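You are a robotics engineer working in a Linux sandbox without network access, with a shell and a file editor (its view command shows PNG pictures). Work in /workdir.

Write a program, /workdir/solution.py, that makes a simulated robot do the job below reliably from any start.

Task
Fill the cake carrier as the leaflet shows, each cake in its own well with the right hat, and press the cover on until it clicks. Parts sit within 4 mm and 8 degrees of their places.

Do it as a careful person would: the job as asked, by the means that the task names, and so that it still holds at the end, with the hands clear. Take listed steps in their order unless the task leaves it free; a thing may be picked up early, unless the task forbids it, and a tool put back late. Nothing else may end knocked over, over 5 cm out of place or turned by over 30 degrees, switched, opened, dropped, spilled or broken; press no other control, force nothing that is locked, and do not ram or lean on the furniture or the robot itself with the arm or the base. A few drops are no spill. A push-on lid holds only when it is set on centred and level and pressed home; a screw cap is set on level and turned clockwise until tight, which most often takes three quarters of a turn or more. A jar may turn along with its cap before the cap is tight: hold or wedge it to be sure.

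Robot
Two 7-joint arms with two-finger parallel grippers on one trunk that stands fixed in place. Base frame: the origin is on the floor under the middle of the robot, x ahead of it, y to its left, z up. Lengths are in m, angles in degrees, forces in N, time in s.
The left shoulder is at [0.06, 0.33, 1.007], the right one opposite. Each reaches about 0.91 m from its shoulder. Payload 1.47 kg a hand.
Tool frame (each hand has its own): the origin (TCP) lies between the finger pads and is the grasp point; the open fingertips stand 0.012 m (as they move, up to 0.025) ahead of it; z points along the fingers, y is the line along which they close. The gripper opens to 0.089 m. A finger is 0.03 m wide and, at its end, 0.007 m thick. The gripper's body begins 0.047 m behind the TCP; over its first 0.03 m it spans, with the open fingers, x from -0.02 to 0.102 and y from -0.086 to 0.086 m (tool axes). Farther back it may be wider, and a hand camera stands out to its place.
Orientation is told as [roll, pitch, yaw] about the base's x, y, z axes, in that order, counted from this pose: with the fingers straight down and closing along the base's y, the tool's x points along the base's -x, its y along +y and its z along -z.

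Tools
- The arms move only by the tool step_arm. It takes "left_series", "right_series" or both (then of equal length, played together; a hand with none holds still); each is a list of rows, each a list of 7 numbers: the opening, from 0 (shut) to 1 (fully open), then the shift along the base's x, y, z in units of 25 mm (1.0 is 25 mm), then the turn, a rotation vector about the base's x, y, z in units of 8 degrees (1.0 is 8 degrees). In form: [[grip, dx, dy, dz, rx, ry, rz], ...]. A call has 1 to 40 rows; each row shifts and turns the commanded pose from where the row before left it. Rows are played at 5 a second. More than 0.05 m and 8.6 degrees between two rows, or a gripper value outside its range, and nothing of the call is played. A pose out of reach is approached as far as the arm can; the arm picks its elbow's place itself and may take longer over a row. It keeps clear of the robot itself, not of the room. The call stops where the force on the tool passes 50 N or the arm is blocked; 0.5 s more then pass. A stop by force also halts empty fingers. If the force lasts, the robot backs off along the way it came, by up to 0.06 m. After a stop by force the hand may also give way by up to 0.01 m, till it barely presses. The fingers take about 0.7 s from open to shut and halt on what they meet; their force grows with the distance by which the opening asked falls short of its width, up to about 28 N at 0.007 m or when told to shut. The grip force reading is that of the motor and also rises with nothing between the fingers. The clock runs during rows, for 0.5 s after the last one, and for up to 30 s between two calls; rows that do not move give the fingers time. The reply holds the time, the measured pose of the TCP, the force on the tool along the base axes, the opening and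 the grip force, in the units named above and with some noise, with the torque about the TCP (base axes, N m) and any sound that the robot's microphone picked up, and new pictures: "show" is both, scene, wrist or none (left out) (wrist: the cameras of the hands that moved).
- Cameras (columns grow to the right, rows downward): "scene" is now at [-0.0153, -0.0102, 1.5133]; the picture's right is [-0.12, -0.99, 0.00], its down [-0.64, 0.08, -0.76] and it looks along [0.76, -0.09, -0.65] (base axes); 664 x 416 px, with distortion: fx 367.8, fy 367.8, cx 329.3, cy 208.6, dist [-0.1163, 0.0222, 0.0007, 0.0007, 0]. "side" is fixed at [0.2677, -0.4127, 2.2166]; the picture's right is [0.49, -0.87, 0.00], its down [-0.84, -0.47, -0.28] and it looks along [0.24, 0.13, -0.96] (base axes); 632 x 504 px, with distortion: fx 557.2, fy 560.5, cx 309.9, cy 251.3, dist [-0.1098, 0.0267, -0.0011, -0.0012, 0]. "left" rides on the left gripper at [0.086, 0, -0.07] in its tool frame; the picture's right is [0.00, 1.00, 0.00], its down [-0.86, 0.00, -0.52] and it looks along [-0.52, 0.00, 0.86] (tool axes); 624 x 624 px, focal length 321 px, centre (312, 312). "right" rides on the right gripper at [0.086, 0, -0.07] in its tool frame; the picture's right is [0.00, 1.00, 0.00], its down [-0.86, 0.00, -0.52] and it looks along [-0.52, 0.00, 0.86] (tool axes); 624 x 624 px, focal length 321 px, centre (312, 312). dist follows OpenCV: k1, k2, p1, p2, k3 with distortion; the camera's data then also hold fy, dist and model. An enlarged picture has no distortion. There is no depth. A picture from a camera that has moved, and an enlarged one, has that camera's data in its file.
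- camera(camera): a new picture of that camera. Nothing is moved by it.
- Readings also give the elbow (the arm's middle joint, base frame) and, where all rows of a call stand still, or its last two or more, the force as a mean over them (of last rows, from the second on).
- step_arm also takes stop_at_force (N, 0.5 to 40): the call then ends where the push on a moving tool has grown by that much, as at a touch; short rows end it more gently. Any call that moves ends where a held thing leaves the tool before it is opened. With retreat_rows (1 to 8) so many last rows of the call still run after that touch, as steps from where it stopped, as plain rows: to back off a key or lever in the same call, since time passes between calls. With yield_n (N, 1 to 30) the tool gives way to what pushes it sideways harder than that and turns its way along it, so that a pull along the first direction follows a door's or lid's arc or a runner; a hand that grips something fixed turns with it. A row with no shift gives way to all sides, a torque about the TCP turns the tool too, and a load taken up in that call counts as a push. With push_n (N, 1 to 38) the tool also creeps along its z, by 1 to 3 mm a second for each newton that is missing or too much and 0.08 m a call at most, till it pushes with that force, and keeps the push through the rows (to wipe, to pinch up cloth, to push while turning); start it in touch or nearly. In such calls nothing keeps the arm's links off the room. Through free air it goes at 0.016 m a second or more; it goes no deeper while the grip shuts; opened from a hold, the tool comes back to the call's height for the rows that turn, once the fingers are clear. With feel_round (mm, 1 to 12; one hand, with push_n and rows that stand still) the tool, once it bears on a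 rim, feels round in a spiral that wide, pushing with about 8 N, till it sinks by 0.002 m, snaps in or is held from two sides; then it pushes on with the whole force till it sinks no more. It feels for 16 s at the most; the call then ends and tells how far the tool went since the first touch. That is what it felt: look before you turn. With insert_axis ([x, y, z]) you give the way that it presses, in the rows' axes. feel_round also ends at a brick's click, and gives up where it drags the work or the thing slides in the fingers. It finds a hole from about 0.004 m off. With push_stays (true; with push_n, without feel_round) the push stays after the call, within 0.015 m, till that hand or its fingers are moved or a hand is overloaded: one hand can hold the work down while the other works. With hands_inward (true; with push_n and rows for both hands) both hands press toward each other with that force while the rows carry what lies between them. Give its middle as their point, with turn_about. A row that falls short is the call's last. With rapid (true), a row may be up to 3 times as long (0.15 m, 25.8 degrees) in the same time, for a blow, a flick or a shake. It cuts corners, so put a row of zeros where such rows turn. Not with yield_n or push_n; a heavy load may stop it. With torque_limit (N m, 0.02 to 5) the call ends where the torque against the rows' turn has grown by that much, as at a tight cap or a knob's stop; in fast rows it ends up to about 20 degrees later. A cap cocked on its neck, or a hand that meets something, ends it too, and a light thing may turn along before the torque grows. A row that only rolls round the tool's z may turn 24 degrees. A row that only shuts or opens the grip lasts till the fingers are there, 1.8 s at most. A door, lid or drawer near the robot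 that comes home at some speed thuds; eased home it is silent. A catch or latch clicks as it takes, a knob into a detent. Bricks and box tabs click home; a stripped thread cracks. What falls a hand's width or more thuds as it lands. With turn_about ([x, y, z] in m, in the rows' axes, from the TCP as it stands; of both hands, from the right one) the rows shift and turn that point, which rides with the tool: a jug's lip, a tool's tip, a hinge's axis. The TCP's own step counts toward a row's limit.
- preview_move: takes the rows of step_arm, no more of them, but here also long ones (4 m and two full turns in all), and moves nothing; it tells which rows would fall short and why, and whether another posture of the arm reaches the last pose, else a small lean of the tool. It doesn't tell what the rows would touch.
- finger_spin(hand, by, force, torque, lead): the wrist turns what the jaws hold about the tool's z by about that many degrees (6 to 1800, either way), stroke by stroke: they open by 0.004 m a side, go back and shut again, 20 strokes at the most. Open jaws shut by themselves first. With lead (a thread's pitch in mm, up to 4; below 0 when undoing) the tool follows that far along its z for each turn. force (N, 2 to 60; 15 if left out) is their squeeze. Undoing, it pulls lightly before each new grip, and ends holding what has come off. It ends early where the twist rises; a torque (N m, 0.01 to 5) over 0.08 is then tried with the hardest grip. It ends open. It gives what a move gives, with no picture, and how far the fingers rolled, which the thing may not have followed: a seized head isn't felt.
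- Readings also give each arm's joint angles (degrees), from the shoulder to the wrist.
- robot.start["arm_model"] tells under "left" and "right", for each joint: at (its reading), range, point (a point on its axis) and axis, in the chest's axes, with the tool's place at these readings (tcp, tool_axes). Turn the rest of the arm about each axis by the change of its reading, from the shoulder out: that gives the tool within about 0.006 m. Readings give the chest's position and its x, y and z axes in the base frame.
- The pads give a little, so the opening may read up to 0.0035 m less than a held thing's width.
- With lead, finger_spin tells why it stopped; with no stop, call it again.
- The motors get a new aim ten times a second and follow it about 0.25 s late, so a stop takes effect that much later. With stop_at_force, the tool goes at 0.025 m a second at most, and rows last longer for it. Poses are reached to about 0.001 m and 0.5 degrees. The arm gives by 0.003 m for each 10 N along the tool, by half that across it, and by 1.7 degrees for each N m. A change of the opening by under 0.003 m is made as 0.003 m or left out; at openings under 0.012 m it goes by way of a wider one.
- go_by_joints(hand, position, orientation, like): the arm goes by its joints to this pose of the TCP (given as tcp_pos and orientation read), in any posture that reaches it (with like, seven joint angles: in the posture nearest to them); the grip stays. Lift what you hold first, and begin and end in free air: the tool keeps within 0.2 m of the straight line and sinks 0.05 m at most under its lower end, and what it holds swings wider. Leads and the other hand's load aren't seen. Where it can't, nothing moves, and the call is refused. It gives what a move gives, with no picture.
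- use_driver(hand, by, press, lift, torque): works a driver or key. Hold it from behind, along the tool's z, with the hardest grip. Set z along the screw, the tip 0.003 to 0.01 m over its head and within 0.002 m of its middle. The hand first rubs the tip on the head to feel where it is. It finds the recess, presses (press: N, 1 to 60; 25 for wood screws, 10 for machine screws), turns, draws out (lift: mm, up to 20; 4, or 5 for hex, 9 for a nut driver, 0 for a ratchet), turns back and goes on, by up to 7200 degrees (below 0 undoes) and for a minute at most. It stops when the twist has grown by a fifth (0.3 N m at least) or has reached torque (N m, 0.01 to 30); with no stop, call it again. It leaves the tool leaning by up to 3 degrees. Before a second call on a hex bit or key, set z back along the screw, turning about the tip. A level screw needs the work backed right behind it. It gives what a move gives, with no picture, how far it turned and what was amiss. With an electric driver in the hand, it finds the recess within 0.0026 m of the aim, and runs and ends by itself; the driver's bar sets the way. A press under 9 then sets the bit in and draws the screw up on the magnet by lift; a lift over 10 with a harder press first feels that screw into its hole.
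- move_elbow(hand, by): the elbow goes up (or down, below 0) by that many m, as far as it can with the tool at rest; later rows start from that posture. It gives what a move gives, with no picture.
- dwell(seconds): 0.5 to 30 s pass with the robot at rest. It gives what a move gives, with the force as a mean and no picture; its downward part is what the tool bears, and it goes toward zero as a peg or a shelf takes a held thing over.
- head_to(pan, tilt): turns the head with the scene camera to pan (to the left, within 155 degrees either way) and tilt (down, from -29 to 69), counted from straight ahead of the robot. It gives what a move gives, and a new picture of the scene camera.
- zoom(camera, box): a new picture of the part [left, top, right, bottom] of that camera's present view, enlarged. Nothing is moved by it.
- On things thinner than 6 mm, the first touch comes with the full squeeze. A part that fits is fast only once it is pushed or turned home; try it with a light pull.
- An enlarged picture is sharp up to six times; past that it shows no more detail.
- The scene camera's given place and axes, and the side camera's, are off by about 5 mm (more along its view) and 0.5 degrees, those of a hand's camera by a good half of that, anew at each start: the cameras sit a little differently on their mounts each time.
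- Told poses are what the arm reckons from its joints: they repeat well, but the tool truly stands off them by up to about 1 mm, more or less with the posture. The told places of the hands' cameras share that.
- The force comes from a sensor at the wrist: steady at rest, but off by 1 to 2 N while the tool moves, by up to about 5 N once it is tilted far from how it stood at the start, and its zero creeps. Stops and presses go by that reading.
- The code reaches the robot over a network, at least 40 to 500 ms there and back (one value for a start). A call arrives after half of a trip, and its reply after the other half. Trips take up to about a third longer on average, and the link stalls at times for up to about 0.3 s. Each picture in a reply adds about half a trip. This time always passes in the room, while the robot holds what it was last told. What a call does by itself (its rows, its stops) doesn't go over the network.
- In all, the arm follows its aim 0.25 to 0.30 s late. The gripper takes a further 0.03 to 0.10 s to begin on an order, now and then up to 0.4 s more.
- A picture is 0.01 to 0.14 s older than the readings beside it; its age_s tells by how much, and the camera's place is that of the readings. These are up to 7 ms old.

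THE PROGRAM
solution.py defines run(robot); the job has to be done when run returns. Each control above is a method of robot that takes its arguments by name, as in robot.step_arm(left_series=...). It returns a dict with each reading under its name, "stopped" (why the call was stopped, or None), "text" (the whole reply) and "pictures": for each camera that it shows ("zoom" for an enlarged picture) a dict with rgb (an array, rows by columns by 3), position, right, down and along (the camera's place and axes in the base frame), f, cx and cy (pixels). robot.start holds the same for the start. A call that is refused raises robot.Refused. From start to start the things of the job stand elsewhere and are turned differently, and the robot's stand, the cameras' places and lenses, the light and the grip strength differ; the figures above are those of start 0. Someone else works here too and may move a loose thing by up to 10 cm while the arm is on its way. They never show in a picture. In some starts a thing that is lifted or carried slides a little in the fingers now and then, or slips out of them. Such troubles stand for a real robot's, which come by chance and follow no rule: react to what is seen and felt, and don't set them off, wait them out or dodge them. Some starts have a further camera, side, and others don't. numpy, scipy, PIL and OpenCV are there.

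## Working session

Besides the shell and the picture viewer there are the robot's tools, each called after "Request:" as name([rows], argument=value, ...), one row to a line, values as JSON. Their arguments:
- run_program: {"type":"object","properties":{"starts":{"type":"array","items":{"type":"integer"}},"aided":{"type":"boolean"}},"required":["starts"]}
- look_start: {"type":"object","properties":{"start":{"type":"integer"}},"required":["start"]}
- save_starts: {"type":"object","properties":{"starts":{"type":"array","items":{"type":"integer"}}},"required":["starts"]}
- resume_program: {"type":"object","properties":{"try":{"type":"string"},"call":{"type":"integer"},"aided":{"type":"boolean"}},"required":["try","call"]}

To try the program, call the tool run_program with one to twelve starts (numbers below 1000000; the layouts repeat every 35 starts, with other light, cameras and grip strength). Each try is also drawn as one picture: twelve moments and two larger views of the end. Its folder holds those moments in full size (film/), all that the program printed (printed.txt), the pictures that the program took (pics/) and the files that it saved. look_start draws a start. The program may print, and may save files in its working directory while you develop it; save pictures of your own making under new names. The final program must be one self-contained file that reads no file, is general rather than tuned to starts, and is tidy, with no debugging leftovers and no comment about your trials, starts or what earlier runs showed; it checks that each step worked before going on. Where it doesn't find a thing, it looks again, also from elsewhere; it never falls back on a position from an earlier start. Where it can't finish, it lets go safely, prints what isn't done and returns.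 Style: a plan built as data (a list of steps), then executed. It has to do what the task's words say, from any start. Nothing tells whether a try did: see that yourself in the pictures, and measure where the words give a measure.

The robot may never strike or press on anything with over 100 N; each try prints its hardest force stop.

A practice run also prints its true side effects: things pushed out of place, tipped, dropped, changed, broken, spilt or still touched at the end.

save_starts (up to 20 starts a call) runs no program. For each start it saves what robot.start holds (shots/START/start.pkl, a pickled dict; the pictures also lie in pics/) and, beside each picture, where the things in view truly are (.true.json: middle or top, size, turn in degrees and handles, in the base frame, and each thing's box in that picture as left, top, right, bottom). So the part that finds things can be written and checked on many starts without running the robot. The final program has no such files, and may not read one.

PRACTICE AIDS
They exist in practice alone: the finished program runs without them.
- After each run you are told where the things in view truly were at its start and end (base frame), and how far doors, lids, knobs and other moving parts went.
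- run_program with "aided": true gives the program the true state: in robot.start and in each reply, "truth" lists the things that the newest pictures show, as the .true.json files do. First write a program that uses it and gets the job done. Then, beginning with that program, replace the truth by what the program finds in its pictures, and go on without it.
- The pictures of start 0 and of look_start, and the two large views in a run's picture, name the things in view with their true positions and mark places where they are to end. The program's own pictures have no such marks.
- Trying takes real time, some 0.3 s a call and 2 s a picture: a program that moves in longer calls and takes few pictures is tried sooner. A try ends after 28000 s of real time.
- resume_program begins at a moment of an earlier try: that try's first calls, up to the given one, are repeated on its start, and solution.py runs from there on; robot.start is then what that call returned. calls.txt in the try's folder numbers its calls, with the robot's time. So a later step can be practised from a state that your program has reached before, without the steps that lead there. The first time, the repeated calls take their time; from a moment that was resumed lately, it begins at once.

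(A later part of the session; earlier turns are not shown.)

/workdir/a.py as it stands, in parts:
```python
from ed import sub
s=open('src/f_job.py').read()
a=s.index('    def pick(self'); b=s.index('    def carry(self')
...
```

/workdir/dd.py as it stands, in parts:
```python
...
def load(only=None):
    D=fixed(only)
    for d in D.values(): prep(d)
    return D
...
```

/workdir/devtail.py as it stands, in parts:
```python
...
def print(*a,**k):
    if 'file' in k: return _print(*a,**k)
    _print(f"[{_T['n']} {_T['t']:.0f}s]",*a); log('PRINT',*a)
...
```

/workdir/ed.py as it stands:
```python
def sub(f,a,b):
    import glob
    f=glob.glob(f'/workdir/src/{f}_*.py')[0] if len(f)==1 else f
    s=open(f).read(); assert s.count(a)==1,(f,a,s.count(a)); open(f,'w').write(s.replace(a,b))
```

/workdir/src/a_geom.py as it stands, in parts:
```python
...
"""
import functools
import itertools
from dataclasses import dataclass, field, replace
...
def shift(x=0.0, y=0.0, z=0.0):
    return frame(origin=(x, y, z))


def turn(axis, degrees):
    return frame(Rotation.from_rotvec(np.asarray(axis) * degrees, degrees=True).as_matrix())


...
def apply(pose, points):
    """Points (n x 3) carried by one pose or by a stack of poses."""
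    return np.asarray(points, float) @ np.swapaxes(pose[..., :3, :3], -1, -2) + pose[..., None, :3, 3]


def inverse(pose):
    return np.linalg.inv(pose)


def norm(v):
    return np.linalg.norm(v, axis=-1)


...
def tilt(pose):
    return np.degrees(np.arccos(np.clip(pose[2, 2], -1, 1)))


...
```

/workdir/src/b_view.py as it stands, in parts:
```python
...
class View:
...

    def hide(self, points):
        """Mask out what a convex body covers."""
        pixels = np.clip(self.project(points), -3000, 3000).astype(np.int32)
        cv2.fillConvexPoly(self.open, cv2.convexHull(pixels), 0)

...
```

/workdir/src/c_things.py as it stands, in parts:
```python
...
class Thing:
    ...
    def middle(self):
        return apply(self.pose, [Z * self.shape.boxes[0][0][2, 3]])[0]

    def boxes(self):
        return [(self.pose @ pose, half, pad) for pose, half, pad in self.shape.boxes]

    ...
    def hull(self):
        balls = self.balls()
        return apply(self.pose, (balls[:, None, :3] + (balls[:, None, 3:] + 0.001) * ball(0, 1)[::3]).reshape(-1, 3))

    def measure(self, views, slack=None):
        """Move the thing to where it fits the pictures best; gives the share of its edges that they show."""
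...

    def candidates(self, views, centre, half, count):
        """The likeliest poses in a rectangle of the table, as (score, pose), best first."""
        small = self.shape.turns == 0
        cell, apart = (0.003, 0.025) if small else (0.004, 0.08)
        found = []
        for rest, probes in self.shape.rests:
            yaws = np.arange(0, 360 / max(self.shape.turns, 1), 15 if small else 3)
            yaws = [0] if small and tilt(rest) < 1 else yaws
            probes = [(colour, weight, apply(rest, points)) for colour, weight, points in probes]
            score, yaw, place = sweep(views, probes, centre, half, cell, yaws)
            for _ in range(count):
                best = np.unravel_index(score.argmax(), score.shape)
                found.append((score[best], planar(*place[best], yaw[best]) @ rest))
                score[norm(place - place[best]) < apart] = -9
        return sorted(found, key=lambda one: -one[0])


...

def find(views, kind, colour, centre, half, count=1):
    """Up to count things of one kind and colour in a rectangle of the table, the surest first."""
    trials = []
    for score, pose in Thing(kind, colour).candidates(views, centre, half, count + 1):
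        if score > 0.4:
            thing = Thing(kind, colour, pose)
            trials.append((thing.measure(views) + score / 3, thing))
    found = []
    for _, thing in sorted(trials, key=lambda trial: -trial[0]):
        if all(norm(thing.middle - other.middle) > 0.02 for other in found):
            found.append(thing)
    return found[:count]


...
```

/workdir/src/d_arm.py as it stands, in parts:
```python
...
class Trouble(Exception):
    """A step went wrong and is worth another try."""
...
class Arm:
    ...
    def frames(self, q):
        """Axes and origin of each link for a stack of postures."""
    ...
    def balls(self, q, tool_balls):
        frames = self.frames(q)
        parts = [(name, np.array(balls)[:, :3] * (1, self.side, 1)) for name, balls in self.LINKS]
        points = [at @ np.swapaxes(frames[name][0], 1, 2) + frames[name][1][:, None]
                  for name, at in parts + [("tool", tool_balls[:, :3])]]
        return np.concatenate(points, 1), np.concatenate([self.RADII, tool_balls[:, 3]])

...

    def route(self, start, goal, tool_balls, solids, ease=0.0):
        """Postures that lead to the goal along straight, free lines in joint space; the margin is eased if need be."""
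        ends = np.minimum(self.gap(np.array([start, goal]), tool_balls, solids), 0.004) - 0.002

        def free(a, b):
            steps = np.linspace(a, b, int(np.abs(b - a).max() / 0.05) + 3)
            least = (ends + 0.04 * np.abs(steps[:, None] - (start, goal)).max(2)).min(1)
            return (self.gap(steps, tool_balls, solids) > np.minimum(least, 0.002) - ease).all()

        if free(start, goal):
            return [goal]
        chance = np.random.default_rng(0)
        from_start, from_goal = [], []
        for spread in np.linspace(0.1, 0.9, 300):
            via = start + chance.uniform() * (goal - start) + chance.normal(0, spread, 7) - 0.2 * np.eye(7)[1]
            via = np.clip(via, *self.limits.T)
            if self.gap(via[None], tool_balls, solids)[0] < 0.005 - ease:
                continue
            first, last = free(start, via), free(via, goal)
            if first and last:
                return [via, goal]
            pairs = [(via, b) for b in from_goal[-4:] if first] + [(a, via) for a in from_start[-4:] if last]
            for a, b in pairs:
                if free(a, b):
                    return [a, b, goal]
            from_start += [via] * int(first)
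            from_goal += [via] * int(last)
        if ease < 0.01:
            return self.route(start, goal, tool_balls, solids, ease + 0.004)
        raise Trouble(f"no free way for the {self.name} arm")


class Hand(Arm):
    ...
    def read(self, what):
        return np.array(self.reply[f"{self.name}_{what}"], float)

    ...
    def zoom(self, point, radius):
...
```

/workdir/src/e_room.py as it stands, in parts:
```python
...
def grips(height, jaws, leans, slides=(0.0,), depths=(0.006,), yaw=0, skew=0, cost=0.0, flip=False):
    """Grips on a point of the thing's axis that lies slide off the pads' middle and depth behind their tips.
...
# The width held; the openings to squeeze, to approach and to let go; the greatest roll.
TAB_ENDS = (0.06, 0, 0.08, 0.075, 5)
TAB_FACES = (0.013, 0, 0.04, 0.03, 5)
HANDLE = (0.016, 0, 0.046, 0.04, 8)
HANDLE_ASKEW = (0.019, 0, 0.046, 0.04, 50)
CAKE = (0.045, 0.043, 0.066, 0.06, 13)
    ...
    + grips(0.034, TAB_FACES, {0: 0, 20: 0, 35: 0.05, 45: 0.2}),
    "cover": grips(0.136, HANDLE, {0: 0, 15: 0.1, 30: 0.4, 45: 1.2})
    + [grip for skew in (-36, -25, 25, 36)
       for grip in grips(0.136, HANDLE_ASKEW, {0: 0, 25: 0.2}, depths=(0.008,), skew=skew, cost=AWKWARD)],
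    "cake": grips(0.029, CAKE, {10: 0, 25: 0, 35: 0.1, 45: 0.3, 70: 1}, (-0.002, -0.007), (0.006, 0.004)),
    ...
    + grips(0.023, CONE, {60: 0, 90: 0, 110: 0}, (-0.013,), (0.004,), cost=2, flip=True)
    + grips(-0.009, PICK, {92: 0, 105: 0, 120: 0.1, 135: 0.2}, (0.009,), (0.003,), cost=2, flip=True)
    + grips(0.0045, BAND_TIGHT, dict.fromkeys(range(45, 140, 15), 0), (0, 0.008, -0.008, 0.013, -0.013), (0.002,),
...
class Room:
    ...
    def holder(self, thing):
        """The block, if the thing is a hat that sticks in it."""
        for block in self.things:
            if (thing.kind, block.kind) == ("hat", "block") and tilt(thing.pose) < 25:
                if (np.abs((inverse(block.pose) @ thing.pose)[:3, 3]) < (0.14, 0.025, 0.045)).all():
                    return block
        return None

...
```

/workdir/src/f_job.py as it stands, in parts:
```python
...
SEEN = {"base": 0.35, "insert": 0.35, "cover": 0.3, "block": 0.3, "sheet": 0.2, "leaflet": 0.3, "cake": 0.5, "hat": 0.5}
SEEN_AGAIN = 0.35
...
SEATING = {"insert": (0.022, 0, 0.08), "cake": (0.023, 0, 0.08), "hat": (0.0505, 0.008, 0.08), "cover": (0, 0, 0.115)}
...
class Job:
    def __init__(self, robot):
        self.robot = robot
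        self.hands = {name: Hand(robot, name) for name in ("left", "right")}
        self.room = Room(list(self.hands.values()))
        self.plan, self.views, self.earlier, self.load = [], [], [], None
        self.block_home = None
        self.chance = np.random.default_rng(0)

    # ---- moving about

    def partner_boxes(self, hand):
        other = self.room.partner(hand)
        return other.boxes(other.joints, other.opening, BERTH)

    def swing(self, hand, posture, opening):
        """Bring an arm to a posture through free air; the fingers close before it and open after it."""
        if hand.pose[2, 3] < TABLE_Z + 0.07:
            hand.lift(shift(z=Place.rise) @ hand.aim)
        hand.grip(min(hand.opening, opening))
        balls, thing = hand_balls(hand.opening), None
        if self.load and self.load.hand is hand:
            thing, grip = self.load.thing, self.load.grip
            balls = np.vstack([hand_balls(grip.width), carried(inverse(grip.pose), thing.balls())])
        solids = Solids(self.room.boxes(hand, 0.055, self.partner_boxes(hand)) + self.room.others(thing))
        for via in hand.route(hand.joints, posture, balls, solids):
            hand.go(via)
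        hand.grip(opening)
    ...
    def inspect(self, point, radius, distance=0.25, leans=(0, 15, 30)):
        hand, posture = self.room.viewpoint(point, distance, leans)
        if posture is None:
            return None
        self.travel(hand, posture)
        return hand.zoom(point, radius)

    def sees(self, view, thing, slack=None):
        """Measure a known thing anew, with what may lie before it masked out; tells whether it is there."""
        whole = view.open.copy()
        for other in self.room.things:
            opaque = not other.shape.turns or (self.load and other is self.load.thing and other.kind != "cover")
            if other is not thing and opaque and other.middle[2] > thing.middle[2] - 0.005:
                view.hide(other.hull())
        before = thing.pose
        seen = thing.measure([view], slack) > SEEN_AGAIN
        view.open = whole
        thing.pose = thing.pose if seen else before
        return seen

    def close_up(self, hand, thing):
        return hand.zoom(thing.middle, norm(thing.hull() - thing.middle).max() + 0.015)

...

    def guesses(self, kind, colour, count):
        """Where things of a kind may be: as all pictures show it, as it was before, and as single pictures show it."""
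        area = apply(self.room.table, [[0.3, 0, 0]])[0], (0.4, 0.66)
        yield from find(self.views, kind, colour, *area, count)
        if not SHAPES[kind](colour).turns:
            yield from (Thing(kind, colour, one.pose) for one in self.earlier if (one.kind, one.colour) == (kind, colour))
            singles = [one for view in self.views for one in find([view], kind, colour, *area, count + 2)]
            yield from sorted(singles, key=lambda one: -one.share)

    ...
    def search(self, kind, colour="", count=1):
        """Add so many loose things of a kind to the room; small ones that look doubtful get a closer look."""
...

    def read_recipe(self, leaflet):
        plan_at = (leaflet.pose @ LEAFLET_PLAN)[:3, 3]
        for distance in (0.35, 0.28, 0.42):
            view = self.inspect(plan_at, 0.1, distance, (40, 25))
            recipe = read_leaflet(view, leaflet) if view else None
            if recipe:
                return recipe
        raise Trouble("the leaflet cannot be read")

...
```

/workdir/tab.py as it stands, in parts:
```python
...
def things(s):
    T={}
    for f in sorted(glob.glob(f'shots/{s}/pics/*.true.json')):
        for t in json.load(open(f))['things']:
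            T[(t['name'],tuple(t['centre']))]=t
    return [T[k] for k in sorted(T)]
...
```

```bash
cd /workdir && cat t_sim.py sim.sh t_state.py dd.py stats.py; ls runs | tr '\n' ' '
```

```text
"""offline plan simulation with ideal hands: t_sim.py part nparts seed0 nseeds   (seed 0 = real layouts)"""
from dd import *
TB=pickle.load(open('tables.pkl','rb'))
if not os.path.exists('F.pkl'): pickle.dump({**pickle.load(open('/tmp/F0.pkl','rb')),**pickle.load(open('/tmp/F1.pkl','rb'))},open('F.pkl','wb'))
F=pickle.load(open('F.pkl','rb'))
OUT=[]
class IH(Hand):
    q=None
    @property
    def joints(s): return Hand.joints.fget(s) if s.q is None else s.q
    @property
    def pose(s): return Hand.pose.fget(s) if s.q is None else s.aim
    def go(s,q): s.q=q; s.aim=s.tool_pose(q)
    def line(s,pose,*a,**k):
        if np.abs(pose-s.aim).max()>1e-6:
            Q=s.solve(pose)
            if len(Q): s.q=Q[norm(Q-s.q).argmin()]
        s.aim=pose; return True
    def zoom(s,*a): return 1
    def read(s,w): return s.job.load.grip.width if w=='width' else Hand.read(s,w)
class IJ(Job):
    def sees(s,*a): return True
    def holding(s): return True
    def measure_hold(s): s.load.thing.pose=s.load.hand.pose@inverse(s.load.grip.pose); return True
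    def press(s): return True
    def hold_down(s,b,p):
        s.block_home=s.block_home or Place(b.pose,sink=.002); s.swing(p.hand,p.posture,0); p.hand.line(p.pose); OUT.append(f'[hold {p.hand.name} {p.cost:.1f}]')
    def survey(s): pass
    def pick(s,th,goal,*a):
        r=Job.pick(s,th,goal,*a); p=s.room.tried[-1]
        OUT.append(f"{p.hand.name[0]}{tilt(p.grip.pose@FINGERS_DOWN):.0f}"+{.015:'C',.003:'P'}.get(p.grip.width,'')+'!'*int(p.grip.cost>=AWKWARD)+('' if r is goal else '>')); return r
def free(th,things,table,m=.001):
    b=carried(th.pose,th.balls()); L=apply(inverse(table),b[:,:3])
    return (np.abs(L-(.375,0,0))<(.36,.585,1)).all() and Solids([x for t in things if t is not th for x in t.boxes()]).gap(b[None,:,:3],b[:,3])[0]>m
def build(s,seed):
    r=FakeRobot(pickle.load(open(f'shots/{s}/start.pkl','rb'))); job=IJ(r); room=job.room; room.table=TB[s]; yaw=heading(TB[s][:,0])
    for h in job.hands.values(): h.__class__=IH; h.job=job
    for h,y,lean in zip(job.hands.values(),(.38,-.42),(0,12)):
        S=Solids(room.boxes(h)); h.home=min((h.posture(camera_pose(np.maximum(apply(TB[s],[[.15,y,.47]])[0],(.42,-9,0)),yaw+d,lean),hand_balls(FULL_WIDTH),S) for d in(0,12,-12)),key=lambda x:x[1])[0]; h.go(h.home)
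    room.things=T=[Thing(*x) for x in F[s]]
    for k,cs in(('cake',FLAVOURS),('hat',HAT_COLOURS)):
        for c in cs:
            R=np.random.default_rng(s)
            for _ in range(2-sum(t.colour==c for t in T)):
                t=Thing(k,c)
                while t.pose is None or not free(t,T,room.table,.01): t.pose=planar(R.uniform(.45,.7),R.uniform(-.5,.3),R.uniform(0,360))@(HAT_LYING if k=='hat' else np.eye(4))
                T.append(t)
    if s==8: T.append(Thing('cover','',planar(.852,-.465,7)))
    for t in T:
        if t.shape.turns: t.pose=planar(*t.pose[:2,3],heading(t.pose[:,0]))
        if t.kind=='hat':
            t.pose=squared(t.pose); a=apply(t.pose,HAT_BAND)[:,2].min()-TABLE_Z
            if abs(a)<.008: t.pose=shift(z=-a)@t.pose
    if seed:
        R=np.random.default_rng(seed*100+s); hats=[t for t in T if t.kind=='hat']; T[:]=[t for t in T if t.kind!='hat']
        for t in [t for t in T if t.kind in('cover','base')]+[T[R.integers(len(T))]]:
            if t.kind in('leaflet','block'): continue
            p=t.pose
            for _ in range(30):
                t.pose=shift(*R.uniform(-.06,.06,2))@planar(*p[:2,3],R.uniform(0,360),p[2,3])
                if free(t,T,room.table,.015): break
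            else: t.pose=p
        block=next(t for t in T if t.kind=='block')
        for t in hats:
            while 1:
                c=apply(room.table,[[R.uniform(.02,.42),R.uniform(-.58,-.05),0]])[0]
                t.pose=planar(*c[:2],R.uniform(0,360))@HAT_LYING
                if free(t,T,room.table): break
            T.append(t)
    base=next(t for t in T if t.kind=='base')
    job.plan=make_plan(base,[('lemon','blue'),('chocolate','pink'),('red velvet','green'),('red velvet','green'),('chocolate','pink'),('lemon','blue')],*(h.shoulder for h in job.hands.values()))
    return job
if __name__=='__main__':
  part,n,s0,ns=map(int,sys.argv[1:5])
  for seed in range(s0,s0+ns):
    for s in SURVEYS[part::n]:
        job=build(s,seed); OUT.clear(); t0=time.time()
        if not job: continue
        try: job.work(); job.let_go(); res='ok'
        except Trouble as e: res='FAIL '+str(e)+str([b[0][:3,3] for b in job.room.kept_free])
        print(seed,s,res,' '.join(OUT),f'{time.time()-t0:.0f}s',flush=True)
def draw(job,mark=None):
    im=np.full((600,750,3),255,np.uint8); U=lambda P:np.int32(np.c_[(.65-P[:,1])*500,(1.3-P[:,0])*500])
    cv2.polylines(im,[U(apply(job.room.table,[[0,-.6,0],[0,.6,0],[.75,.6,0],[.75,-.6,0]]))],True,(0,0,0))
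    for t in job.room.things: cv2.polylines(im,[cv2.convexHull(U(t.hull()))],True,(0,0,255) if t is mark else (90,90,0))
    return im
export OMP_NUM_THREADS=1 OPENBLAS_NUM_THREADS=1; (timeout ${3:-560} python t_sim.py 0 2 $1 $2 >/tmp/s0 2>&1 & timeout ${3:-560} python t_sim.py 1 2 $1 $2 >/tmp/s1 2>&1; wait); cat /tmp/s0 /tmp/s1
from t_sim import *
import dd
def ideal(f):
    j=state(f); j.__class__=IJ
    for h in j.hands.values():
        q=h.q; h.__class__=IH; h.job=j; h.go(q)
    for t in j.room.things:
        b=j.room.holder(t)
        if b: t.wedged=norm((apply(b.pose,BLOCK_HOLES)-t.pose[:3,3])[:,:2]).min()>.0016
    return j
if __name__=='__main__':
  for f in sys.argv[1:]:
    job=ideal(f); t0=time.time(); OUT.clear()
    w=Room.clearing
    def wp(s,*a):
        t=time.time(); r=w(s,*a); print('clearing',r[0],r[1] and (r[1].pose[:3,3],heading(r[1].pose[:,0])),time.time()-t); return r
    Room.clearing=wp
    try: job.work(); job.let_go(); res='ok'
    except Trouble as e: res='FAIL '+str(e)
    Room.clearing=w
    print(f,res,' '.join(OUT),f'{time.time()-t0:.0f}s')
import pickle,glob,time,sys,os
import numpy as np, cv2
np.set_printoptions(precision=4,suppress=True,linewidth=170)
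for _f in sorted(glob.glob('/workdir/src/*.py')): exec(compile(open(_f).read(),_f,'exec'))
exec(open('/workdir/dl.py').read().replace('    import __main__ as M\n','').replace('M.View','View2').replace('M.',''))
def pads(w,P=(0.0072,0.015,0.0015,0)):
    th,xw,ch,dz=P; tip=tip_ahead(w)+dz; h=w/2
    side=np.array([(-xw,h,tip-.034),(-xw,h,tip-ch),(-xw+ch,h,tip),(xw-ch,h,tip),(xw,h+.002,tip-.0004),(xw,h+th,tip-.0004),(xw,h+th,tip-.016)])
    return [Edge('dark',side*(1,s,1)) for s in(1,-1)]
_V=View
def View2(pic,g,c=np.eye(4)):
    v=_V(pic,g); v.pose=c@v.pose; return v
def cal(d,hand,tags=('insert','base','hat','cover','cake','s0','s1','s2','s3')):
    vs=[]
    for sh in d['shots']:
        if sh['hand']==hand and sh['tag'] in tags: vs.append(View2(sh['pic'],wood_gains(sh['pic']),inverse(sh['pose']))); w=sh['width']
    return fit(vs,pads(w),np.eye(4),(.004,.004,.004,.3,.3,.3),reaches=(.01,.006,.003,.0015,.001))[0]
def prep(d,bias=(-.00125,0,.00205)):
    C={h:cal(d,h)@shift(*bias) for h in('left','right')}
    G={h:np.mean([wood_gains(sh['pic']) for sh in d['shots'] if sh['hand']==h and sh['tag'][0]=='s'],0) for h in C}
    for sh in d['shots']:
        T=sh['pose']; v=sh['v']=View2(sh['pic'],G[sh['hand']],T@inverse(C[sh['hand']])@inverse(T))
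        w=sh['width']/2; tip=tip_ahead(2*w)
        for s in(1,-1):
            v.hide(apply(T,grid((-.017,.017),(s*(w-.001),s*(w+.014)),(tip+.001,tip-.05))))
            v.hide(apply(T,np.vstack([grid((-.017,.022),(s*(w+.001),s*(w+.03)),tip-.037),grid((-.017,.022),(s*.012,s*.1),-.058)])))
        v.hide(apply(T,grid((-.03,.027),(-.1,.1),(-.046,-.06))))
def load(only=None):
    D=fixed(only)
    for d in D.values(): prep(d)
    return D
def tpose(t): return planar(*t['centre'][:2],t['yaw'],t['centre'][2]-t['size'][2]/2)
def views(d,*tags): return [x['v'] for x in d['shots'] if x['tag'] in tags]
def truths(d,name): return [t for t in d['truth'] if name in t['name']]
def over(v,P,rad,items,size=380,gain=1.0):
    """items: (edges,pose,col)"""
    P=np.array(P,float); im=np.ascontiguousarray(np.clip(crop(v,v.rgb*gain,P,rad,size),0,255).astype(np.uint8))
    u=v.project(P); k=rad*v.focal[0]/norm(P-v.eye)
    for E,p,col in items:
        for e in E:
            pts,_=e.trace(v,p)
            if len(pts):
                for x in (v.project(apply(p,pts))-u)*size/2/k+size/2: cv2.circle(im,(int(x[0]),int(x[1])),0,col,-1)
    return im
SURVEYS=[0,1,2,3,5,6,7,8,9,11,12,13,14,18]
def each(L=SURVEYS):
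    for s in L: yield s,load((s,))[s]
def lv(f):
    d=pickle.load(open(f,'rb')); v=View.__new__(View); v.rgb=d['rgb'].astype(np.float32); v.pose=d['pose']; v.tool=d['tool']; v.focal=d['focal']; v.centre=d['centre']; v.open=d['open'].astype(np.float32); v.dist=None; v.maps={}
    return v,Thing(*d['thing']),d['truth']
class FakeRobot:
    class Refused(Exception): pass
    def __init__(s,start): s.start=start
def state(f):
    d=pickle.load(open(f,'rb')); st=d['start'] or pickle.load(open(sorted(glob.glob(os.path.dirname(f)+'/*insert.pkl'))[0],'rb'))['start']
    job=Job(FakeRobot(st)); job.room.table=d['table']; job.room.things=[Thing(*t) for t in d['things']]
    for n,h in job.hands.items():
        h.home=d['homes'][n]; h.q=d['joints'][n]
    for k,c,host,seat,th in d['plan']:
        job.plan.append(Step(k,c,job.plan[host] if host is not None else None,seat,job.room.things[th] if th is not None else None))
    return job
def truth(s):
    import json
    T={}
    for f in glob.glob(f'shots/{s}/pics/*.true.json')+glob.glob(f'shots/{s}/*.true.json'):
        d=json.load(open(f)); d=d if isinstance(d,list) else d.get('things',d)
        for t in d: T[t['name'],tuple(t['centre'])]=t
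    return list(T.values())
import re,sys,glob,numpy as np
from collections import defaultdict
np.set_printoptions(precision=1,suppress=True,linewidth=170)
R=defaultdict(list); ev=[]
for f in sorted(sum((glob.glob(f'runs/{a}*/log.txt') for a in sys.argv[1:]),[])):
    kind=None; hold=False; L=open(f).read().split('\n')
    for i,l in enumerate(L):
        m=re.search(r'DO .*?(\w+)$',l)
        if m: kind=m[1]
        m=re.search(r'(hold|sees) (True|False) .*?(\w+) q([\d.]+) .*?tilt (\d+)(?: err \[(.*?)\] ttilt (\d+))?',l)
        if m:
            k=f"{m[1]} {m[3]} {'lie' if int(m[5])>40 else 'up'}"
            if m[2]=='True': R[k].append([float(m[4])*100,*(map(float,m[6].split()) if m[6] else [np.nan]*3),int(m[5])-int(m[7]) if m[7] else np.nan])
            else: ev.append((f[5:-8],l[:150]))
        m=re.search(r'lower short (\S+)',l)
        if m and float(m[1])>2: ev.append((f[5:-8],kind,l[:110]))
        if 'POSTURE' in l or ('!' in l and 'force on the tool changed' not in l and 'snap' not in l): ev.append((f[5:-8],kind,l[:190]))
        if 'snap' in l: R['snap force'].append([float(x) for x in re.findall(r'-?[\d.]+',l[l.rindex('[['):])])
for k,x in sorted(R.items()):
    x=np.array(x); print(k,len(x),'min',np.nanmin(x,0),'med',np.nanmedian(x,0),'max',np.nanmax(x,0))
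for e in ev: print(*e)
002_start1 003_start4 004_start4 005_start4 006_start4 007_start4 008_start4 009_start4 010_start4 011_start4 012_start4 013_start4 014_start4 015_start4 016_start18 016_start8 017_start0 017_start1 017_start11 017_start12 017_start13 017_start14 017_start2 017_start3 017_start5 017_start6 017_start7 017_start9 018_start4 019_start0 019_start1 019_start2 019_start4 020_start0 020_start1 020_start2 020_start3 020_start4 020_start8 021_start10 021_start11 021_start2 021_start5 021_start6 021_start7 021_start8 021_start9 022_start0 023_start8 024_start11 024_start12 024_start13 024_start14 024_start15 024_start16 024_start17 024_start18 024_start19 024_start5 024_start6 024_start8 025_start12 025_start17 025_start6 026_start6 027_start6 028_start6 029_start6 
```

```bash
cd /workdir && for r in runs/02[0-5]_start*; do grep -H "slipped\|thud" $r/log.txt | cut -c6-150; done | head -50
```

```text
020_start3/log.txt:[93 176s] PRINT the red velvet cake slipped out of the fingers
024_start17/log.txt:[390 631s] PRINT the pink hat slipped out of the fingers
024_start17/log.txt:[421 682s]   ! go_by_joints stopped (right hand): the held thing left the tool; the commanded pose is now the measured one ['
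024_start18/log.txt:[172 344s] PRINT the red velvet cake slipped out of the fingers
024_start19/log.txt:[349 594s] PRINT the green hat slipped out of the fingers
024_start6/log.txt:[197 372s] PRINT the red velvet cake slipped out of the fingers
024_start6/log.txt:[372 696s] PRINT the blue hat slipped out of the fingers
024_start6/log.txt:[418 782s]   ! go_by_joints stopped (right hand): the held thing left the tool; the commanded pose is now the measured one ['h
025_start17/log.txt:[448 758s] PRINT the pink hat slipped out of the fingers
025_start17/log.txt:[498 842s] PRINT the pink hat slipped out of the fingers
025_start17/log.txt:[549 927s] PRINT the pink hat slipped out of the fingers
025_start17/log.txt:[600 1012s] PRINT the pink hat slipped out of the fingers
025_start6/log.txt:[385 731s] PRINT the blue hat slipped out of the fingers
025_start6/log.txt:[451 853s] PRINT the blue hat slipped out of the fingers
025_start6/log.txt:[516 974s] PRINT the blue hat slipped out of the fingers
025_start6/log.txt:[580 1095s] PRINT the blue hat slipped out of the fingersgrep: runs/022_start0/log.txt: No such file or directory
grep: runs/023_start8/log.txt: No such file or directory
```

```bash
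cd /workdir && for r in runs/02[0145]_start*; do grep -H "PRINT\|left the tool" $r/log.txt | grep -v "clicked home" | cut -c6-130 | sed 's/log.txt://; s/the commanded pose.*//'; done | grep -v "start17\|start6" | head -70; grep -h "heard" runs/024_start1[289]/log.txt | cut -c1-220 | head; cat runs/029_start6/printed.txt | head -5; head -c 600 exp_hat.py
```

```text
020_start1/[53 94s] PRINT the insert is not where it was
020_start2/[152 297s] PRINT the red velvet cake does not go into its place
020_start2/[207 410s] PRINT the grip on the red velvet cake missed
020_start2/[252 500s]   ! step_arm stopped in row 3 (right hand): the held thing left the tool; 
020_start2/[294 569s] PRINT the red velvet cake does not go into its place
020_start2/[305 593s] PRINT Not in place: red velvet cake, red velvet cake, lemon cake, chocolate cake, blue hat, pin
020_start3/[70 136s]   ! step_arm stopped in row 3 (right hand): the held thing left the tool; 
020_start3/[92 175s]   ! step_arm stopped in row 8 (right hand): the held thing left the tool; 
020_start3/[93 176s] PRINT the red velvet cake slipped out of the fingers
020_start3/[151 275s] PRINT no blue hat is to be seen
020_start3/[201 374s]   ! step_arm stopped in row 3 (right hand): the held thing left the tool; 
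020_start3/[246 452s]   ! step_arm stopped in row 3 (left hand): the held thing left the tool; 
020_start4/[74 140s] PRINT the chocolate cake is not where it was
020_start8/[97 205s] PRINT the grip on the lemon cake missed
020_start8/[210 429s] PRINT the red velvet cake does not go into its place
020_start8/[309 616s] PRINT the red velvet cake does not go into its place
020_start8/[320 638s] PRINT Not in place: red velvet cake, red velvet cake, lemon cake, chocolate cake, blue hat, pin
021_start10/[44 82s] PRINT the grip on the insert missed
021_start11/[52 98s] PRINT the grip on the insert missed
021_start11/[486 916s] PRINT the grip on the cover missed
021_start11/[513 966s] PRINT the grip on the cover missed
021_start11/[540 1017s] PRINT the grip on the cover missed
021_start11/[567 1070s] PRINT the grip on the cover missed
021_start11/[569 1075s] PRINT Not in place: cover
021_start2/[48 95s] PRINT the grip on the insert missed
021_start2/[293 566s] PRINT the blue hat does not go into its place
021_start2/[393 757s] PRINT the blue hat does not go into its place
021_start5/[382 801s] PRINT the grip on the cover missed
021_start5/[409 856s] PRINT the grip on the cover missed
021_start5/[466 976s] PRINT the cover does not go into its place
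021_start5/[497 1042s] PRINT the cover does not go into its place
021_start5/[528 1106s] PRINT the cover does not go into its place
021_start5/[559 1169s] PRINT the cover does not go into its place
021_start5/[589 1232s] PRINT the grip on the cover missed
021_start5/[616 1288s] PRINT the grip on the cover missed
021_start5/[618 1292s] PRINT Not in place: cover
021_start7/[108 236s] PRINT the grip on the lemon cake missed
021_start8/[136 263s] PRINT the right arm refused a move: it found no way there; nothing moved
021_start8/[179 354s] PRINT no free way for the right arm
021_start8/[179 354s] PRINT no free way for the right arm
021_start8/[352 712s] PRINT the blue hat does not go into its place
021_start8/[448 896s] PRINT the blue hat does not go into its place
021_start8/[548 1091s] PRINT the blue hat does not go into its place
021_start8/[559 1117s] PRINT Not in place: blue hat, pink hat, green hat, green hat, pink hat, blue hat, cover
024_start12/[48 89s]   ! go_by_joints stopped (left hand): the held thing left the tool; 
024_start12/[48 89s] PRINT the left arm stopped: stopped (left hand): the held thing left the tool; the commanded pos
024_start12/[91 158s] PRINT the insert is not where it was
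024_start12/[105 176s] PRINT no insert is to be seen
024_start12/[142 239s] PRINT the insert is not where it was
024_start12/[145 244s] PRINT Not in place: insert, lemon cake, red velvet cake, chocolate cake, chocolate cake, red v
024_start13/[102 192s] PRINT the grip on the red velvet cake missed
024_start16/[73 130s] PRINT the chocolate cake is not where it was
024_start18/[170 341s]   ! step_arm stopped in row 8 (left hand): the held thing left the tool; 
024_start18/[172 344s] PRINT the red velvet cake slipped out of the fingers
024_start19/[348 593s]   ! step_arm stopped in row 9 (right hand): the held thing left the tool; 
024_start19/[349 594s] PRINT the green hat slipped out of the fingers
024_start19/[438 742s] PRINT the pink hat does not go into its place
024_start5/[147 289s] PRINT the grip on the chocolate cake missed
024_start8/[351 664s] PRINT the right arm refused a move: it found no way there; nothing moved
024_start8/[421 804s] PRINT the grip on the pink hat missed
024_start8/[456 876s] PRINT the grip on the pink hat missed
025_start12/[93 156s]   ! step_arm stopped in row 1 (left hand): the held thing left the tool; 
025_start12/[95 160s] PRINT the grip on the red velvet cake missed
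[538 1094s]   ! step_arm stopped in row 12 (right hand): the force on the tool changed by as much as was asked; the commanded pose now  ['heard: snap'] [[0.1, -0.2, -0.7], [1.1, 0.9, -0.5]]
[514 874s]   ! step_arm stopped in row 13 (right hand): the force on the tool changed by as much as was asked; the commanded pose now  ['heard: snap'] [[1.3, -1.4, 0.1], [0.1, -0.6, 1.4]]
739 20.2 [-1.7  1.7  5.6] [3.1, -0.7, -15.3] 0.0241 24.9 36.5 [('blue', [0.509, -0.379, 0.782], -170.0, 1), ('pick', [0.493, -0.451, 0.752], -100.0, 0)]
765 15.0 [-1.   0.9  4.8] [1.2, 2.3, -14.7] 0.0244 28.1 35.5 [('blue', [0.51, -0.379, 0.784], -170.0, 1), ('pick', [0.494, -0.452, 0.752], -100.0, 0)]
790 18.9 [-1.7  1.8  4.9] [1.2, 1.1, -14.9] 0.0241 28.1 34.4 [('blue', [0.51, -0.38, 0.786], -170.0, 0), ('pick', [0.495, -0.453, 0.752], -100.0, 0)]
815 60.0 [-0.9 -0.5 58.8] [-0.9, 1.2, 0.0] 0.0231 27.3 33.4 [('blue', [0.51, -0.381, 0.838], -171.0, 0), ('pick', [0.495, -0.452, 0.752], -101.0, 0)]
W=0.0888
def ahead(w): return 0.055*np.cos(np.arcsin((w/2-0.009)/0.055))-0.030
def run(robot):
    b=Bot(robot)
    for cen,h,al,spin,Tu,cake,az in (([0.486,-0.261,0.7505],182.5,27,0,0.008,[0.586,-0.026],30),([0.486,-0.362,0.7505],183.6,58,180,0.002,[0.583,-0.108],10)):
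        a=rot(Z,h)@rot(Y,13.3)@X; o=np.array(cen)-0.015*a; v=rot(Z,h)@rot(Y,13.3)@Z
        R=tool(h-180,al,spin)
        T=o+Tu*a; zt=0.741+0.015*np.sin(np.radians(al)); T=T+v*(zt-T[2])/v[2]
        c=T-R[:,2]*ahead(0.025)
        print('Tv',(T-o)@v)
        goto(b,"right",[0.5,-0.3,1.0],tool(0,30,spin)); goto(b,"right",c+[0,0
```

```bash
cd /workdir && python - <<'E'
import re,glob,numpy as np
from collections import defaultdict
R=defaultdict(list)
for f in glob.glob('runs/02[0145]_start*/log.txt'):
    for l in open(f):
        m=re.search(r'found .*?(\w+) q([\d.]+)',l)
        if m: R[m[1]].append(float(m[2]))
for k,v in R.items(): print(k,len(v),np.percentile(v,[0,2,5,10,25,50,90]).round(2))
E
python stats.py 024 025 | grep "min" | cut -c1-150; ls runs/024_start12/v | head -30; awk -F'[][ ]' '$2>=48 && $2<=92' runs/024_start12/log.txt | grep -v "hat\|cake" | cut -c1-200
```

```text
base 84 [0.65 0.69 0.71 0.82 0.88 0.93 0.97]
leaflet 84 [0.68 0.7  0.73 0.75 0.83 0.88 0.93]
cover 84 [0.59 0.66 0.69 0.71 0.75 0.79 0.84]
block 84 [0.44 0.5  0.51 0.56 0.65 0.72 0.82]
sheet 84 [0.26 0.33 0.34 0.35 0.41 0.47 0.62]
insert 40 [0.37 0.37 0.74 0.78 0.85 0.91 0.96]
cake 306 [0.7  0.74 0.76 0.79 0.86 0.95 1.  ]
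hat 394 [0.51 0.75 0.8  0.81 0.84 0.87 0.94]
hold block up 1 min [103.    0.1   0.4   0.3   0. ] med [103.    0.1   0.4   0.3   0. ] max [103.    0.1   0.4   0.3   0. ]
hold cake up 85 min [57.  -2.  -2.  -0.6 -5. ] med [82.   0.1 -0.1  0.9  0. ] max [96.   1.7  1.2  2.9  5. ]
hold cover up 12 min [70.  -0.6 -1.2 -0.7 -1. ] med [94.   0.   0.1  0.6  0.5] max [100.    1.3   0.8   1.4   1. ]
hold hat lie 41 min [42.  -1.3 -2.3 -4.  -7. ] med [95.   0.   0.2  0.3  1. ] max [102.    1.2   2.    4.3   2. ]
hold hat up 75 min [60.  -1.2 -1.8 -1.7 -2. ] med [88.   0.2 -0.2 -0.4  0. ] max [100.    1.4   1.1   0.9   1. ]
hold insert up 15 min [90.  -0.7 -1.3 -1.7 -1. ] med [102.    0.1  -0.3  -0.6   0. ] max [105.    1.    0.7   2.4   2. ]
sees base up 75 min [62.  -1.3 -3.4 -0.2  0. ] med [98.   0.1  0.   0.   0. ] max [100.    2.4   3.5   0.2   0. ]
sees block up 13 min [56.  -0.8 -0.9  0.   0. ] med [73.  -0.2 -0.2  0.   0. ] max [84.   0.9  0.2  0.1  0. ]
sees cake lie 1 min [35.  -0.3  1.  -1.5  6. ] med [35.  -0.3  1.  -1.5  6. ] max [35.  -0.3  1.  -1.5  6. ]
sees cake up 418 min [36.  -3.5 -2.2 -4.7 -1. ] med [93.   0.1 -0.2  0.1  0. ] max [100.    2.1   2.5   1.5   5. ]
sees cover up 194 min [45.  -1.5 -3.1 -0.9  0. ] med [75.  -0.2  0.4  0.   0. ] max [97.   2.9  2.2  0.2  0. ]
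sees hat lie 120 min [43.  -1.7 -2.4 -4.8 -1. ] med [92.   0.   0.1  0.4  0. ] max [96.   2.3  2.1  0.7  9. ]
sees hat up 206 min [74.  -1.5 -2.7 -2.2  0. ] med [92.  -0.2 -0.3  1.6  0. ] max [97.   1.5  1.8  4.8  1. ]
sees insert up 147 min [79.  -1.2 -2.1 -0.6  0. ] med [98.   0.3 -0.4 -0.2  0. ] max [100.    1.9   0.8   0.3   0. ]
snap force 10 min [-0.9 -1.4 -1.6 -3.4 -1.9 -0.5] med [ 0.1 -0.6 -0.2 -1.1 -0.3  1. ] max [1.3 0.1 0.2 1.1 0.9 1.4]
0017_sees_base.jpg
0017_sees_base.pkl
0020_closer_pink_hat.jpg
0020_closer_pink_hat.pkl
0023_closer_pink_hat.jpg
0023_closer_pink_hat.pkl
0026_closer_green_hat.jpg
0026_closer_green_hat.pkl
0030_closer_green_hat.jpg
0030_closer_green_hat.pkl
0034_closer_blue_hat.jpg
0034_closer_blue_hat.pkl
0037_closer_blue_hat.jpg
0037_closer_blue_hat.pkl
0042_sees_insert.jpg
0042_sees_insert.pkl
0066_sees_base.jpg
0066_sees_base.pkl
0069_closer_pink_hat.jpg
0069_closer_pink_hat.pkl
0072_closer_pink_hat.jpg
0072_closer_pink_hat.pkl
0075_closer_green_hat.jpg
0075_closer_green_hat.pkl
0079_closer_green_hat.jpg
0079_closer_green_hat.pkl
0083_closer_blue_hat.jpg
0083_closer_blue_hat.pkl
0086_closer_blue_hat.jpg
0086_closer_blue_hat.pkl
[48 89s]   ! go_by_joints stopped (left hand): the held thing left the tool; the commanded pose is now the measured one [] [[-1.2, -3.5, 0.1], [-0.8, 0.8, -0.6]]
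[48 89s] PRINT the left arm stopped: stopped (left hand): the held thing left the tool; the commanded pose is now the measured one
[48 89s] LET GO
[49 90s]   NOT HOLDING 0.0 20.5
[50 91s]   NOT HOLDING 0.0 21.0
[54 98s] SURVEY
[63 110s]   guesses  base [([0.69, -0.003, 0.751], 0.65)]
[63 110s]   found base q0.65 at [ 0.69  -0.003  0.751] tilt 0 err [ 1.1 -2.5 -0. ] ttilt 0 dyaw -0.3
[63 110s]   guesses  leaflet [([0.908, 0.135, 0.873], 0.85)]
[63 110s]   found leaflet q0.85 at [0.909 0.135 0.74 ] tilt 1
[63 110s]   guesses  cover [([0.916, -0.347, 0.796], 0.71)]
[63 110s]   found cover q0.71 at [ 0.916 -0.347  0.811] tilt 0 err [ 2.3 -1.9  0. ] ttilt 0 dyaw 0.2
[63 110s]   guesses  block [([0.617, -0.315, 0.752], 0.77)]
[63 110s]   found block q0.77 at [ 0.617 -0.315  0.752] tilt 0
[63 110s]   guesses  sheet [([0.561, 0.283, 0.742], 0.43)]
[63 110s]   found sheet q0.43 at [0.561 0.283 0.742] tilt 0 err [ 2.2  0.6 -0. ] ttilt 0 dyaw -0.7
[63 110s] REVIEW
[66 114s]   sees True base q0.78 at [ 0.69  -0.001  0.751] tilt 0 err [ 1.1 -0.9  0. ] ttilt 0 dyaw -0.2
[66 114s]   guesses  insert [([0.746, 0.105, 0.749], 0.37)]
[66 114s]   found insert q0.37 at [0.746 0.105 0.761] tilt 0 err [  4.4  -1.3 -16. ] ttilt 7 dyaw 1.8
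[86 149s] DO insert
[86 149s]   transfer insert [0.746 0.105 0.749] 0.6 left lean 25 w0.06 cost 0.3 tool-tilt 25 
[91 158s]   sees False insert q0.31 at [0.746 0.105 0.761] tilt 0 err [  4.4  -1.3 -16. ] ttilt 7 dyaw 1.8
[91 158s] PRINT the insert is not where it was
[91 158s] LET GO
```

```bash
cd /workdir && cp -r src /tmp/src_030 && cat ed.py && python - <<'E'
from ed import sub
# route tightening
sub('d','''        def free(a, b):
            steps = np.linspace(a, b, int(np.abs(b - a).max() / 0.05) + 3)
            least = (ends + 0.04 * np.abs(steps[:, None] - (start, goal)).max(2)).min(1)
            return (self.gap(steps, tool_balls, solids) > np.minimum(least, 0.002) - ease).all()

        if free(start, goal):
            return [goal]
        chance = np.random.default_rng(0)
''','''        chance = np.random.default_rng(0)

        def free(a, b, margin=0.002):
            steps = np.linspace(a, b, int(np.abs(b - a).max() / 0.05) + 3)
            least = (ends + 0.04 * np.abs(steps[:, None] - (start, goal)).max(2)).min(1)
            return (self.gap(steps, tool_balls, solids) > np.minimum(least, margin) - ease).all()

        def tightened(*vias):
            path = np.array([start, *vias, goal])
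            for k in chance.integers(1, len(path) - 1, 200):
                trial = path.copy()
                trial[k] += chance.uniform(0, 0.3) * (path[[k - 1, k + 1]].mean(0) - path[k])
                trial[k] = np.clip(trial[k] + chance.normal(0, 0.08, 7), *self.limits.T)
                if self.length(trial) < self.length(path) and all(free(trial[k], path[k + i], 0.012) for i in (-1, 1)):
                    path = trial
            return list(path[1:])

        if free(start, goal):
            return [goal]
''')
sub('d','''0.004) - 0.002

        chance''','''0.004) - 0.002
        chance''')
sub('d','return [via, goal]','return tightened(via)')
sub('d','return [a, b, goal]','return tightened(a, b)')
sub('d','''    def route(self, start, goal, tool_balls, solids, ease=0.0):
        """Postures that lead to the goal along straight, free lines in joint space; the margin is eased if need be."""
''','''    def length(self, path):
        """How far the tool and the joints travel through some postures; the tool's ups and downs count double."""
        steps = np.vstack([np.linspace(a, b, 8) for a, b in zip(path, path[1:])])
        places = self.frames(steps)["tool"][1] * (1, 1, 2)
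        return norm(np.diff(places, axis=0)).sum() + 0.05 * norm(np.diff(steps, axis=0)).sum()

    def route(self, start, goal, tool_balls, solids, ease=0.0):
        """Postures that lead to the goal along free, straight lines in joint space, by a slim margin if need be."""
''')
sub('e','''TAB_ENDS = (0.06, 0, 0.08, 0.075, 5)
TAB_FACES = (0.013, 0, 0.04, 0.03, 5)
HANDLE = (0.016, 0, 0.046, 0.04, 8)
HANDLE_ASKEW = (0.019, 0, 0.046, 0.04, 50)''','''TAB_ENDS = (0.06, 0, 0.08, 0.075, 30)
TAB_FACES = (0.013, 0, 0.04, 0.03, 30)
HANDLE = (0.016, 0, 0.046, 0.04, 45)
HANDLE_ASKEW = (0.018, 0, 0.046, 0.04, 65)''')
sub('e','{0: 0, 15: 0.1, 30: 0.4, 45: 1.2})','{0: 0, 15: 0.1, 30: 0.4, 45: 1.2, 58: AWKWARD, 68: AWKWARD})')
sub('e','''for skew in (-36, -25, 25, 36)
       for grip in grips(0.136, HANDLE_ASKEW, {0: 0, 25: 0.2}, depths=(0.008,), skew=skew, cost=AWKWARD)],''',
'''for skew in (-56, -47, -36, -25, 25, 36, 47, 56) for grip in grips(
        0.136, HANDLE_ASKEW, {0: 0, 25: 0.2, 45: 0.5}, depths=(0.008,), skew=skew, cost=AWKWARD + abs(skew) / 20)],''')
sub('e','(0.009,), (0.003,), cost=2, flip=True)','(0.009,), (0.006, 0.003), cost=2, flip=True)')
# candidates in odd poses
sub('c','''    def candidates(self, views, centre, half, count):
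        """The likeliest poses in a rectangle of the table, as (score, pose), best first."""
''','''    def candidates(self, views, centre, half, count, lifts=(0,), tips=(0,)):
        """The likeliest poses in a rectangle of the table, as (score, pose), best first.

        Each of the ways in which the thing may rest is tried raised by each of lifts and tipped by each of tips.
        """
''')
sub('c','''        for rest, probes in self.shape.rests:
''','''        for (rest, probes), lift, tip in itertools.product(self.shape.rests, lifts, tips):
            rest = shift(z=lift) @ rest @ turn(Y, tip)
''')
sub('f','''    def sees(self, view, thing, slack=None):
        """Measure a known thing anew, with what may lie before it masked out; tells whether it is there."""
        whole = view.open.copy()
        for other in self.room.things:
            opaque = not other.shape.turns or (self.load and other is self.load.thing and other.kind != "cover")
            if other is not thing and opaque and other.middle[2] > thing.middle[2] - 0.005:
                view.hide(other.hull())
        before = thing.pose
        seen = thing.measure([view], slack) > SEEN_AGAIN
        view.open = whole
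        thing.pose = thing.pose if seen else before
        return seen
''','''    def sees(self, thing, *views, slack=None):
        """Measure a known thing anew, with what may lie before it masked out; tells whether it is there."""
        views = [view.copy() for view in views]
        for view, other in itertools.product(views, self.room.things):
            opaque = not other.shape.turns or (self.load and other is self.load.thing and other.kind != "cover")
            nearer = norm(other.middle - view.eye) < norm(thing.middle - view.eye) - 0.005
            if other is not thing and opaque and (nearer or other.middle[2] > thing.middle[2] - 0.003):
                view.hide(other.hull())
        before = thing.pose
        seen = thing.measure(views, slack) > SEEN_AGAIN
        thing.pose = thing.pose if seen else before
        return seen
''')
sub('b','''    def hide(self, points):''','''    def copy(self):
        twin = copy.copy(self)
        twin.open = self.open.copy()
        return twin

    def hide(self, points):''')
sub('a','import functools\n','import copy\nimport functools\n')
sub('f','return hand.zoom(thing.middle, norm(thing.hull() - thing.middle).max() + 0.015)','return hand.zoom(thing.middle, thing.radius + 0.015)')
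sub('c','''    def boxes(self):
        return [(self.pose''','''    @property
    def radius(self):
        return norm(self.hull() - self.middle).max()

    def is_a(self, other):
        return (self.kind, self.colour) == (other.kind, other.colour)

    def boxes(self):
        return [(self.pose''')
import re
s=open('src/f_job.py').read()
i=s.index('    def guesses(self'); j=s.index('    def read_recipe')
s=s[:i]+'''    def guesses(self, part, count):
        """Where things like a part may be: as all pictures show it, as it was before, as single pictures show it."""
        area = apply(self.room.table, [[0.3, 0, 0]])[0], (0.4, 0.66)
        yield from find(self.views, part, *area, count)
        if part.kind in SEATING:
            yield from (part.at(one.pose) for one in self.earlier if one.is_a(part))
            singles = [one for view in self.views for one in find([view], part, *area, count + 2)]
            yield from sorted(singles, key=lambda one: -one.share)

    def look_closer(self, guess):
        """What near pictures show at a guess. It takes two if the thing is not plainly lying on the table."""
        def look(leans):
            view = self.inspect(guess.middle, max(guess.radius + 0.03, 0.085), leans=leans)
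            for known in self.room.things:
                if view and known.is_a(guess):
                    view.hide(known.hull())
            return [view] if view else []

        views, area = look((0, 15, 30)), (guess.middle, (0.045, 0.045))
        if not views:
            return []
        found = find(views, guess, *area, 2)
        sure = [thing for thing in found if thing.share > SURE[thing.kind] and not self.over_base(thing)]
        if sure:
            return [self.check_wedged(thing, views) for thing in sure]
        views += look((25, 40))
        odd = guess.candidates(views, *area, 2, (0, 0.018, 0.034, 0.05), (0,) if guess.shape.turns else (0, -20, 30))
        found += [guess.at(pose) for score, pose in odd[:20] if score > 0.4]
        found = [thing for thing in found if self.sees(thing, *views, slack=FREE_SLACK)]
        return [self.check_wedged(max(found, key=lambda thing: thing.share), views)] if found else []

    def check_wedged(self, thing, views):
        """A hat that sticks in the block beside the holes is wedged."""
        block = self.room.holder(thing)
        if block:
            self.sees(block, *views)
            thing.wedged = norm((apply(block.pose, BLOCK_HOLES) - thing.pose[:3, 3])[:, :2]).min() > 0.0016
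        return thing

    def over_base(self, thing):
        points = apply(inverse(self.base.pose) @ thing.pose, thing.balls()[:, :3])
        return (np.abs(points[:, :2]) < (0.12, 0.084)).all(1).any()

    def search(self, kind, colour="", count=1):
        """Add so many loose things of a kind to the room; hats and parts that look doubtful get a closer look."""
        part, found, tried = Thing(kind, colour), [], []
        known = [thing for thing in self.room.things if thing.is_a(part)]

        def apart(thing, others, distance):
            return all(norm(thing.middle - other.middle) > distance for other in others)

        for guess in self.guesses(part, count + len(known)):
            if not apart(guess, known + found + tried, 0.03):
                continue
            tried.append(guess)
            doubtful = kind in SURE and (guess.share < SURE[kind] or tilt(guess.pose) > 12 or self.over_base(guess))
            for thing in self.look_closer(guess) if doubtful or kind == "hat" else [guess]:
                if len(found) < count and thing.share > SEEN[kind] and apart(thing, known + found, 0.02):
                    self.room.things.append(thing)
                    found.append(thing)
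            if len(found) == count or len(tried) == count + 6:
                break
        return found

    def require(self, kind, colour="", count=1):
        found = self.search(kind, colour, count)
        if len(found) < count:
            raise Trouble(f"no {Thing(kind, colour)} is to be seen")
        return found[0]

'''+s[j:]
open('src/f_job.py','w').write(s)
sub('c','''    def is_a(self, other):''','''    def at(self, pose):
        return Thing(self.kind, self.colour, pose)

    def is_a(self, other):''')
sub('c','''def find(views, kind, colour, centre, half, count=1):
    """Up to count things of one kind and colour in a rectangle of the table, the surest first."""
    trials = []
    for score, pose in Thing(kind, colour).candidates(views, centre, half, count + 1):
        if score > 0.4:
            thing = Thing(kind, colour, pose)
''','''def find(views, part, centre, half, count):
    """Up to count things like a part in a rectangle of the table, the surest first."""
    trials = []
    for score, pose in part.candidates(views, centre, half, count + 1):
        if score > 0.4:
            thing = part.at(pose)
''')
E
grep -n "sees(" src/*.py
```

```text
def sub(f,a,b):
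    import glob
    f=glob.glob(f'/workdir/src/{f}_*.py')[0] if len(f)==1 else f
    s=open(f).read(); assert s.count(a)==1,(f,a,s.count(a)); open(f,'w').write(s.replace(a,b))
src/f_job.py:108:    def sees(self, thing, *views, slack=None):
src/f_job.py:183:        found = [thing for thing in found if self.sees(thing, *views, slack=FREE_SLACK)]
src/f_job.py:190:            self.sees(block, *views)
src/f_job.py:260:        if not view or not self.sees(view, base):
src/f_job.py:270:        fine = self.sees(view, thing, SEATED_SLACK if thing.kind == "cake" else None)
src/f_job.py:297:        if not self.sees(self.close_up(hand, thing), thing):
src/f_job.py:454:            there = self.sees(self.close_up(self.room.partner(hand), twin), twin)
src/f_job.py:457:            there = self.sees(self.close_up(hand, host), host, LEVEL_SLACK)
src/f_job.py:507:            if not self.sees(self.close_up(hand, cover), cover):
```

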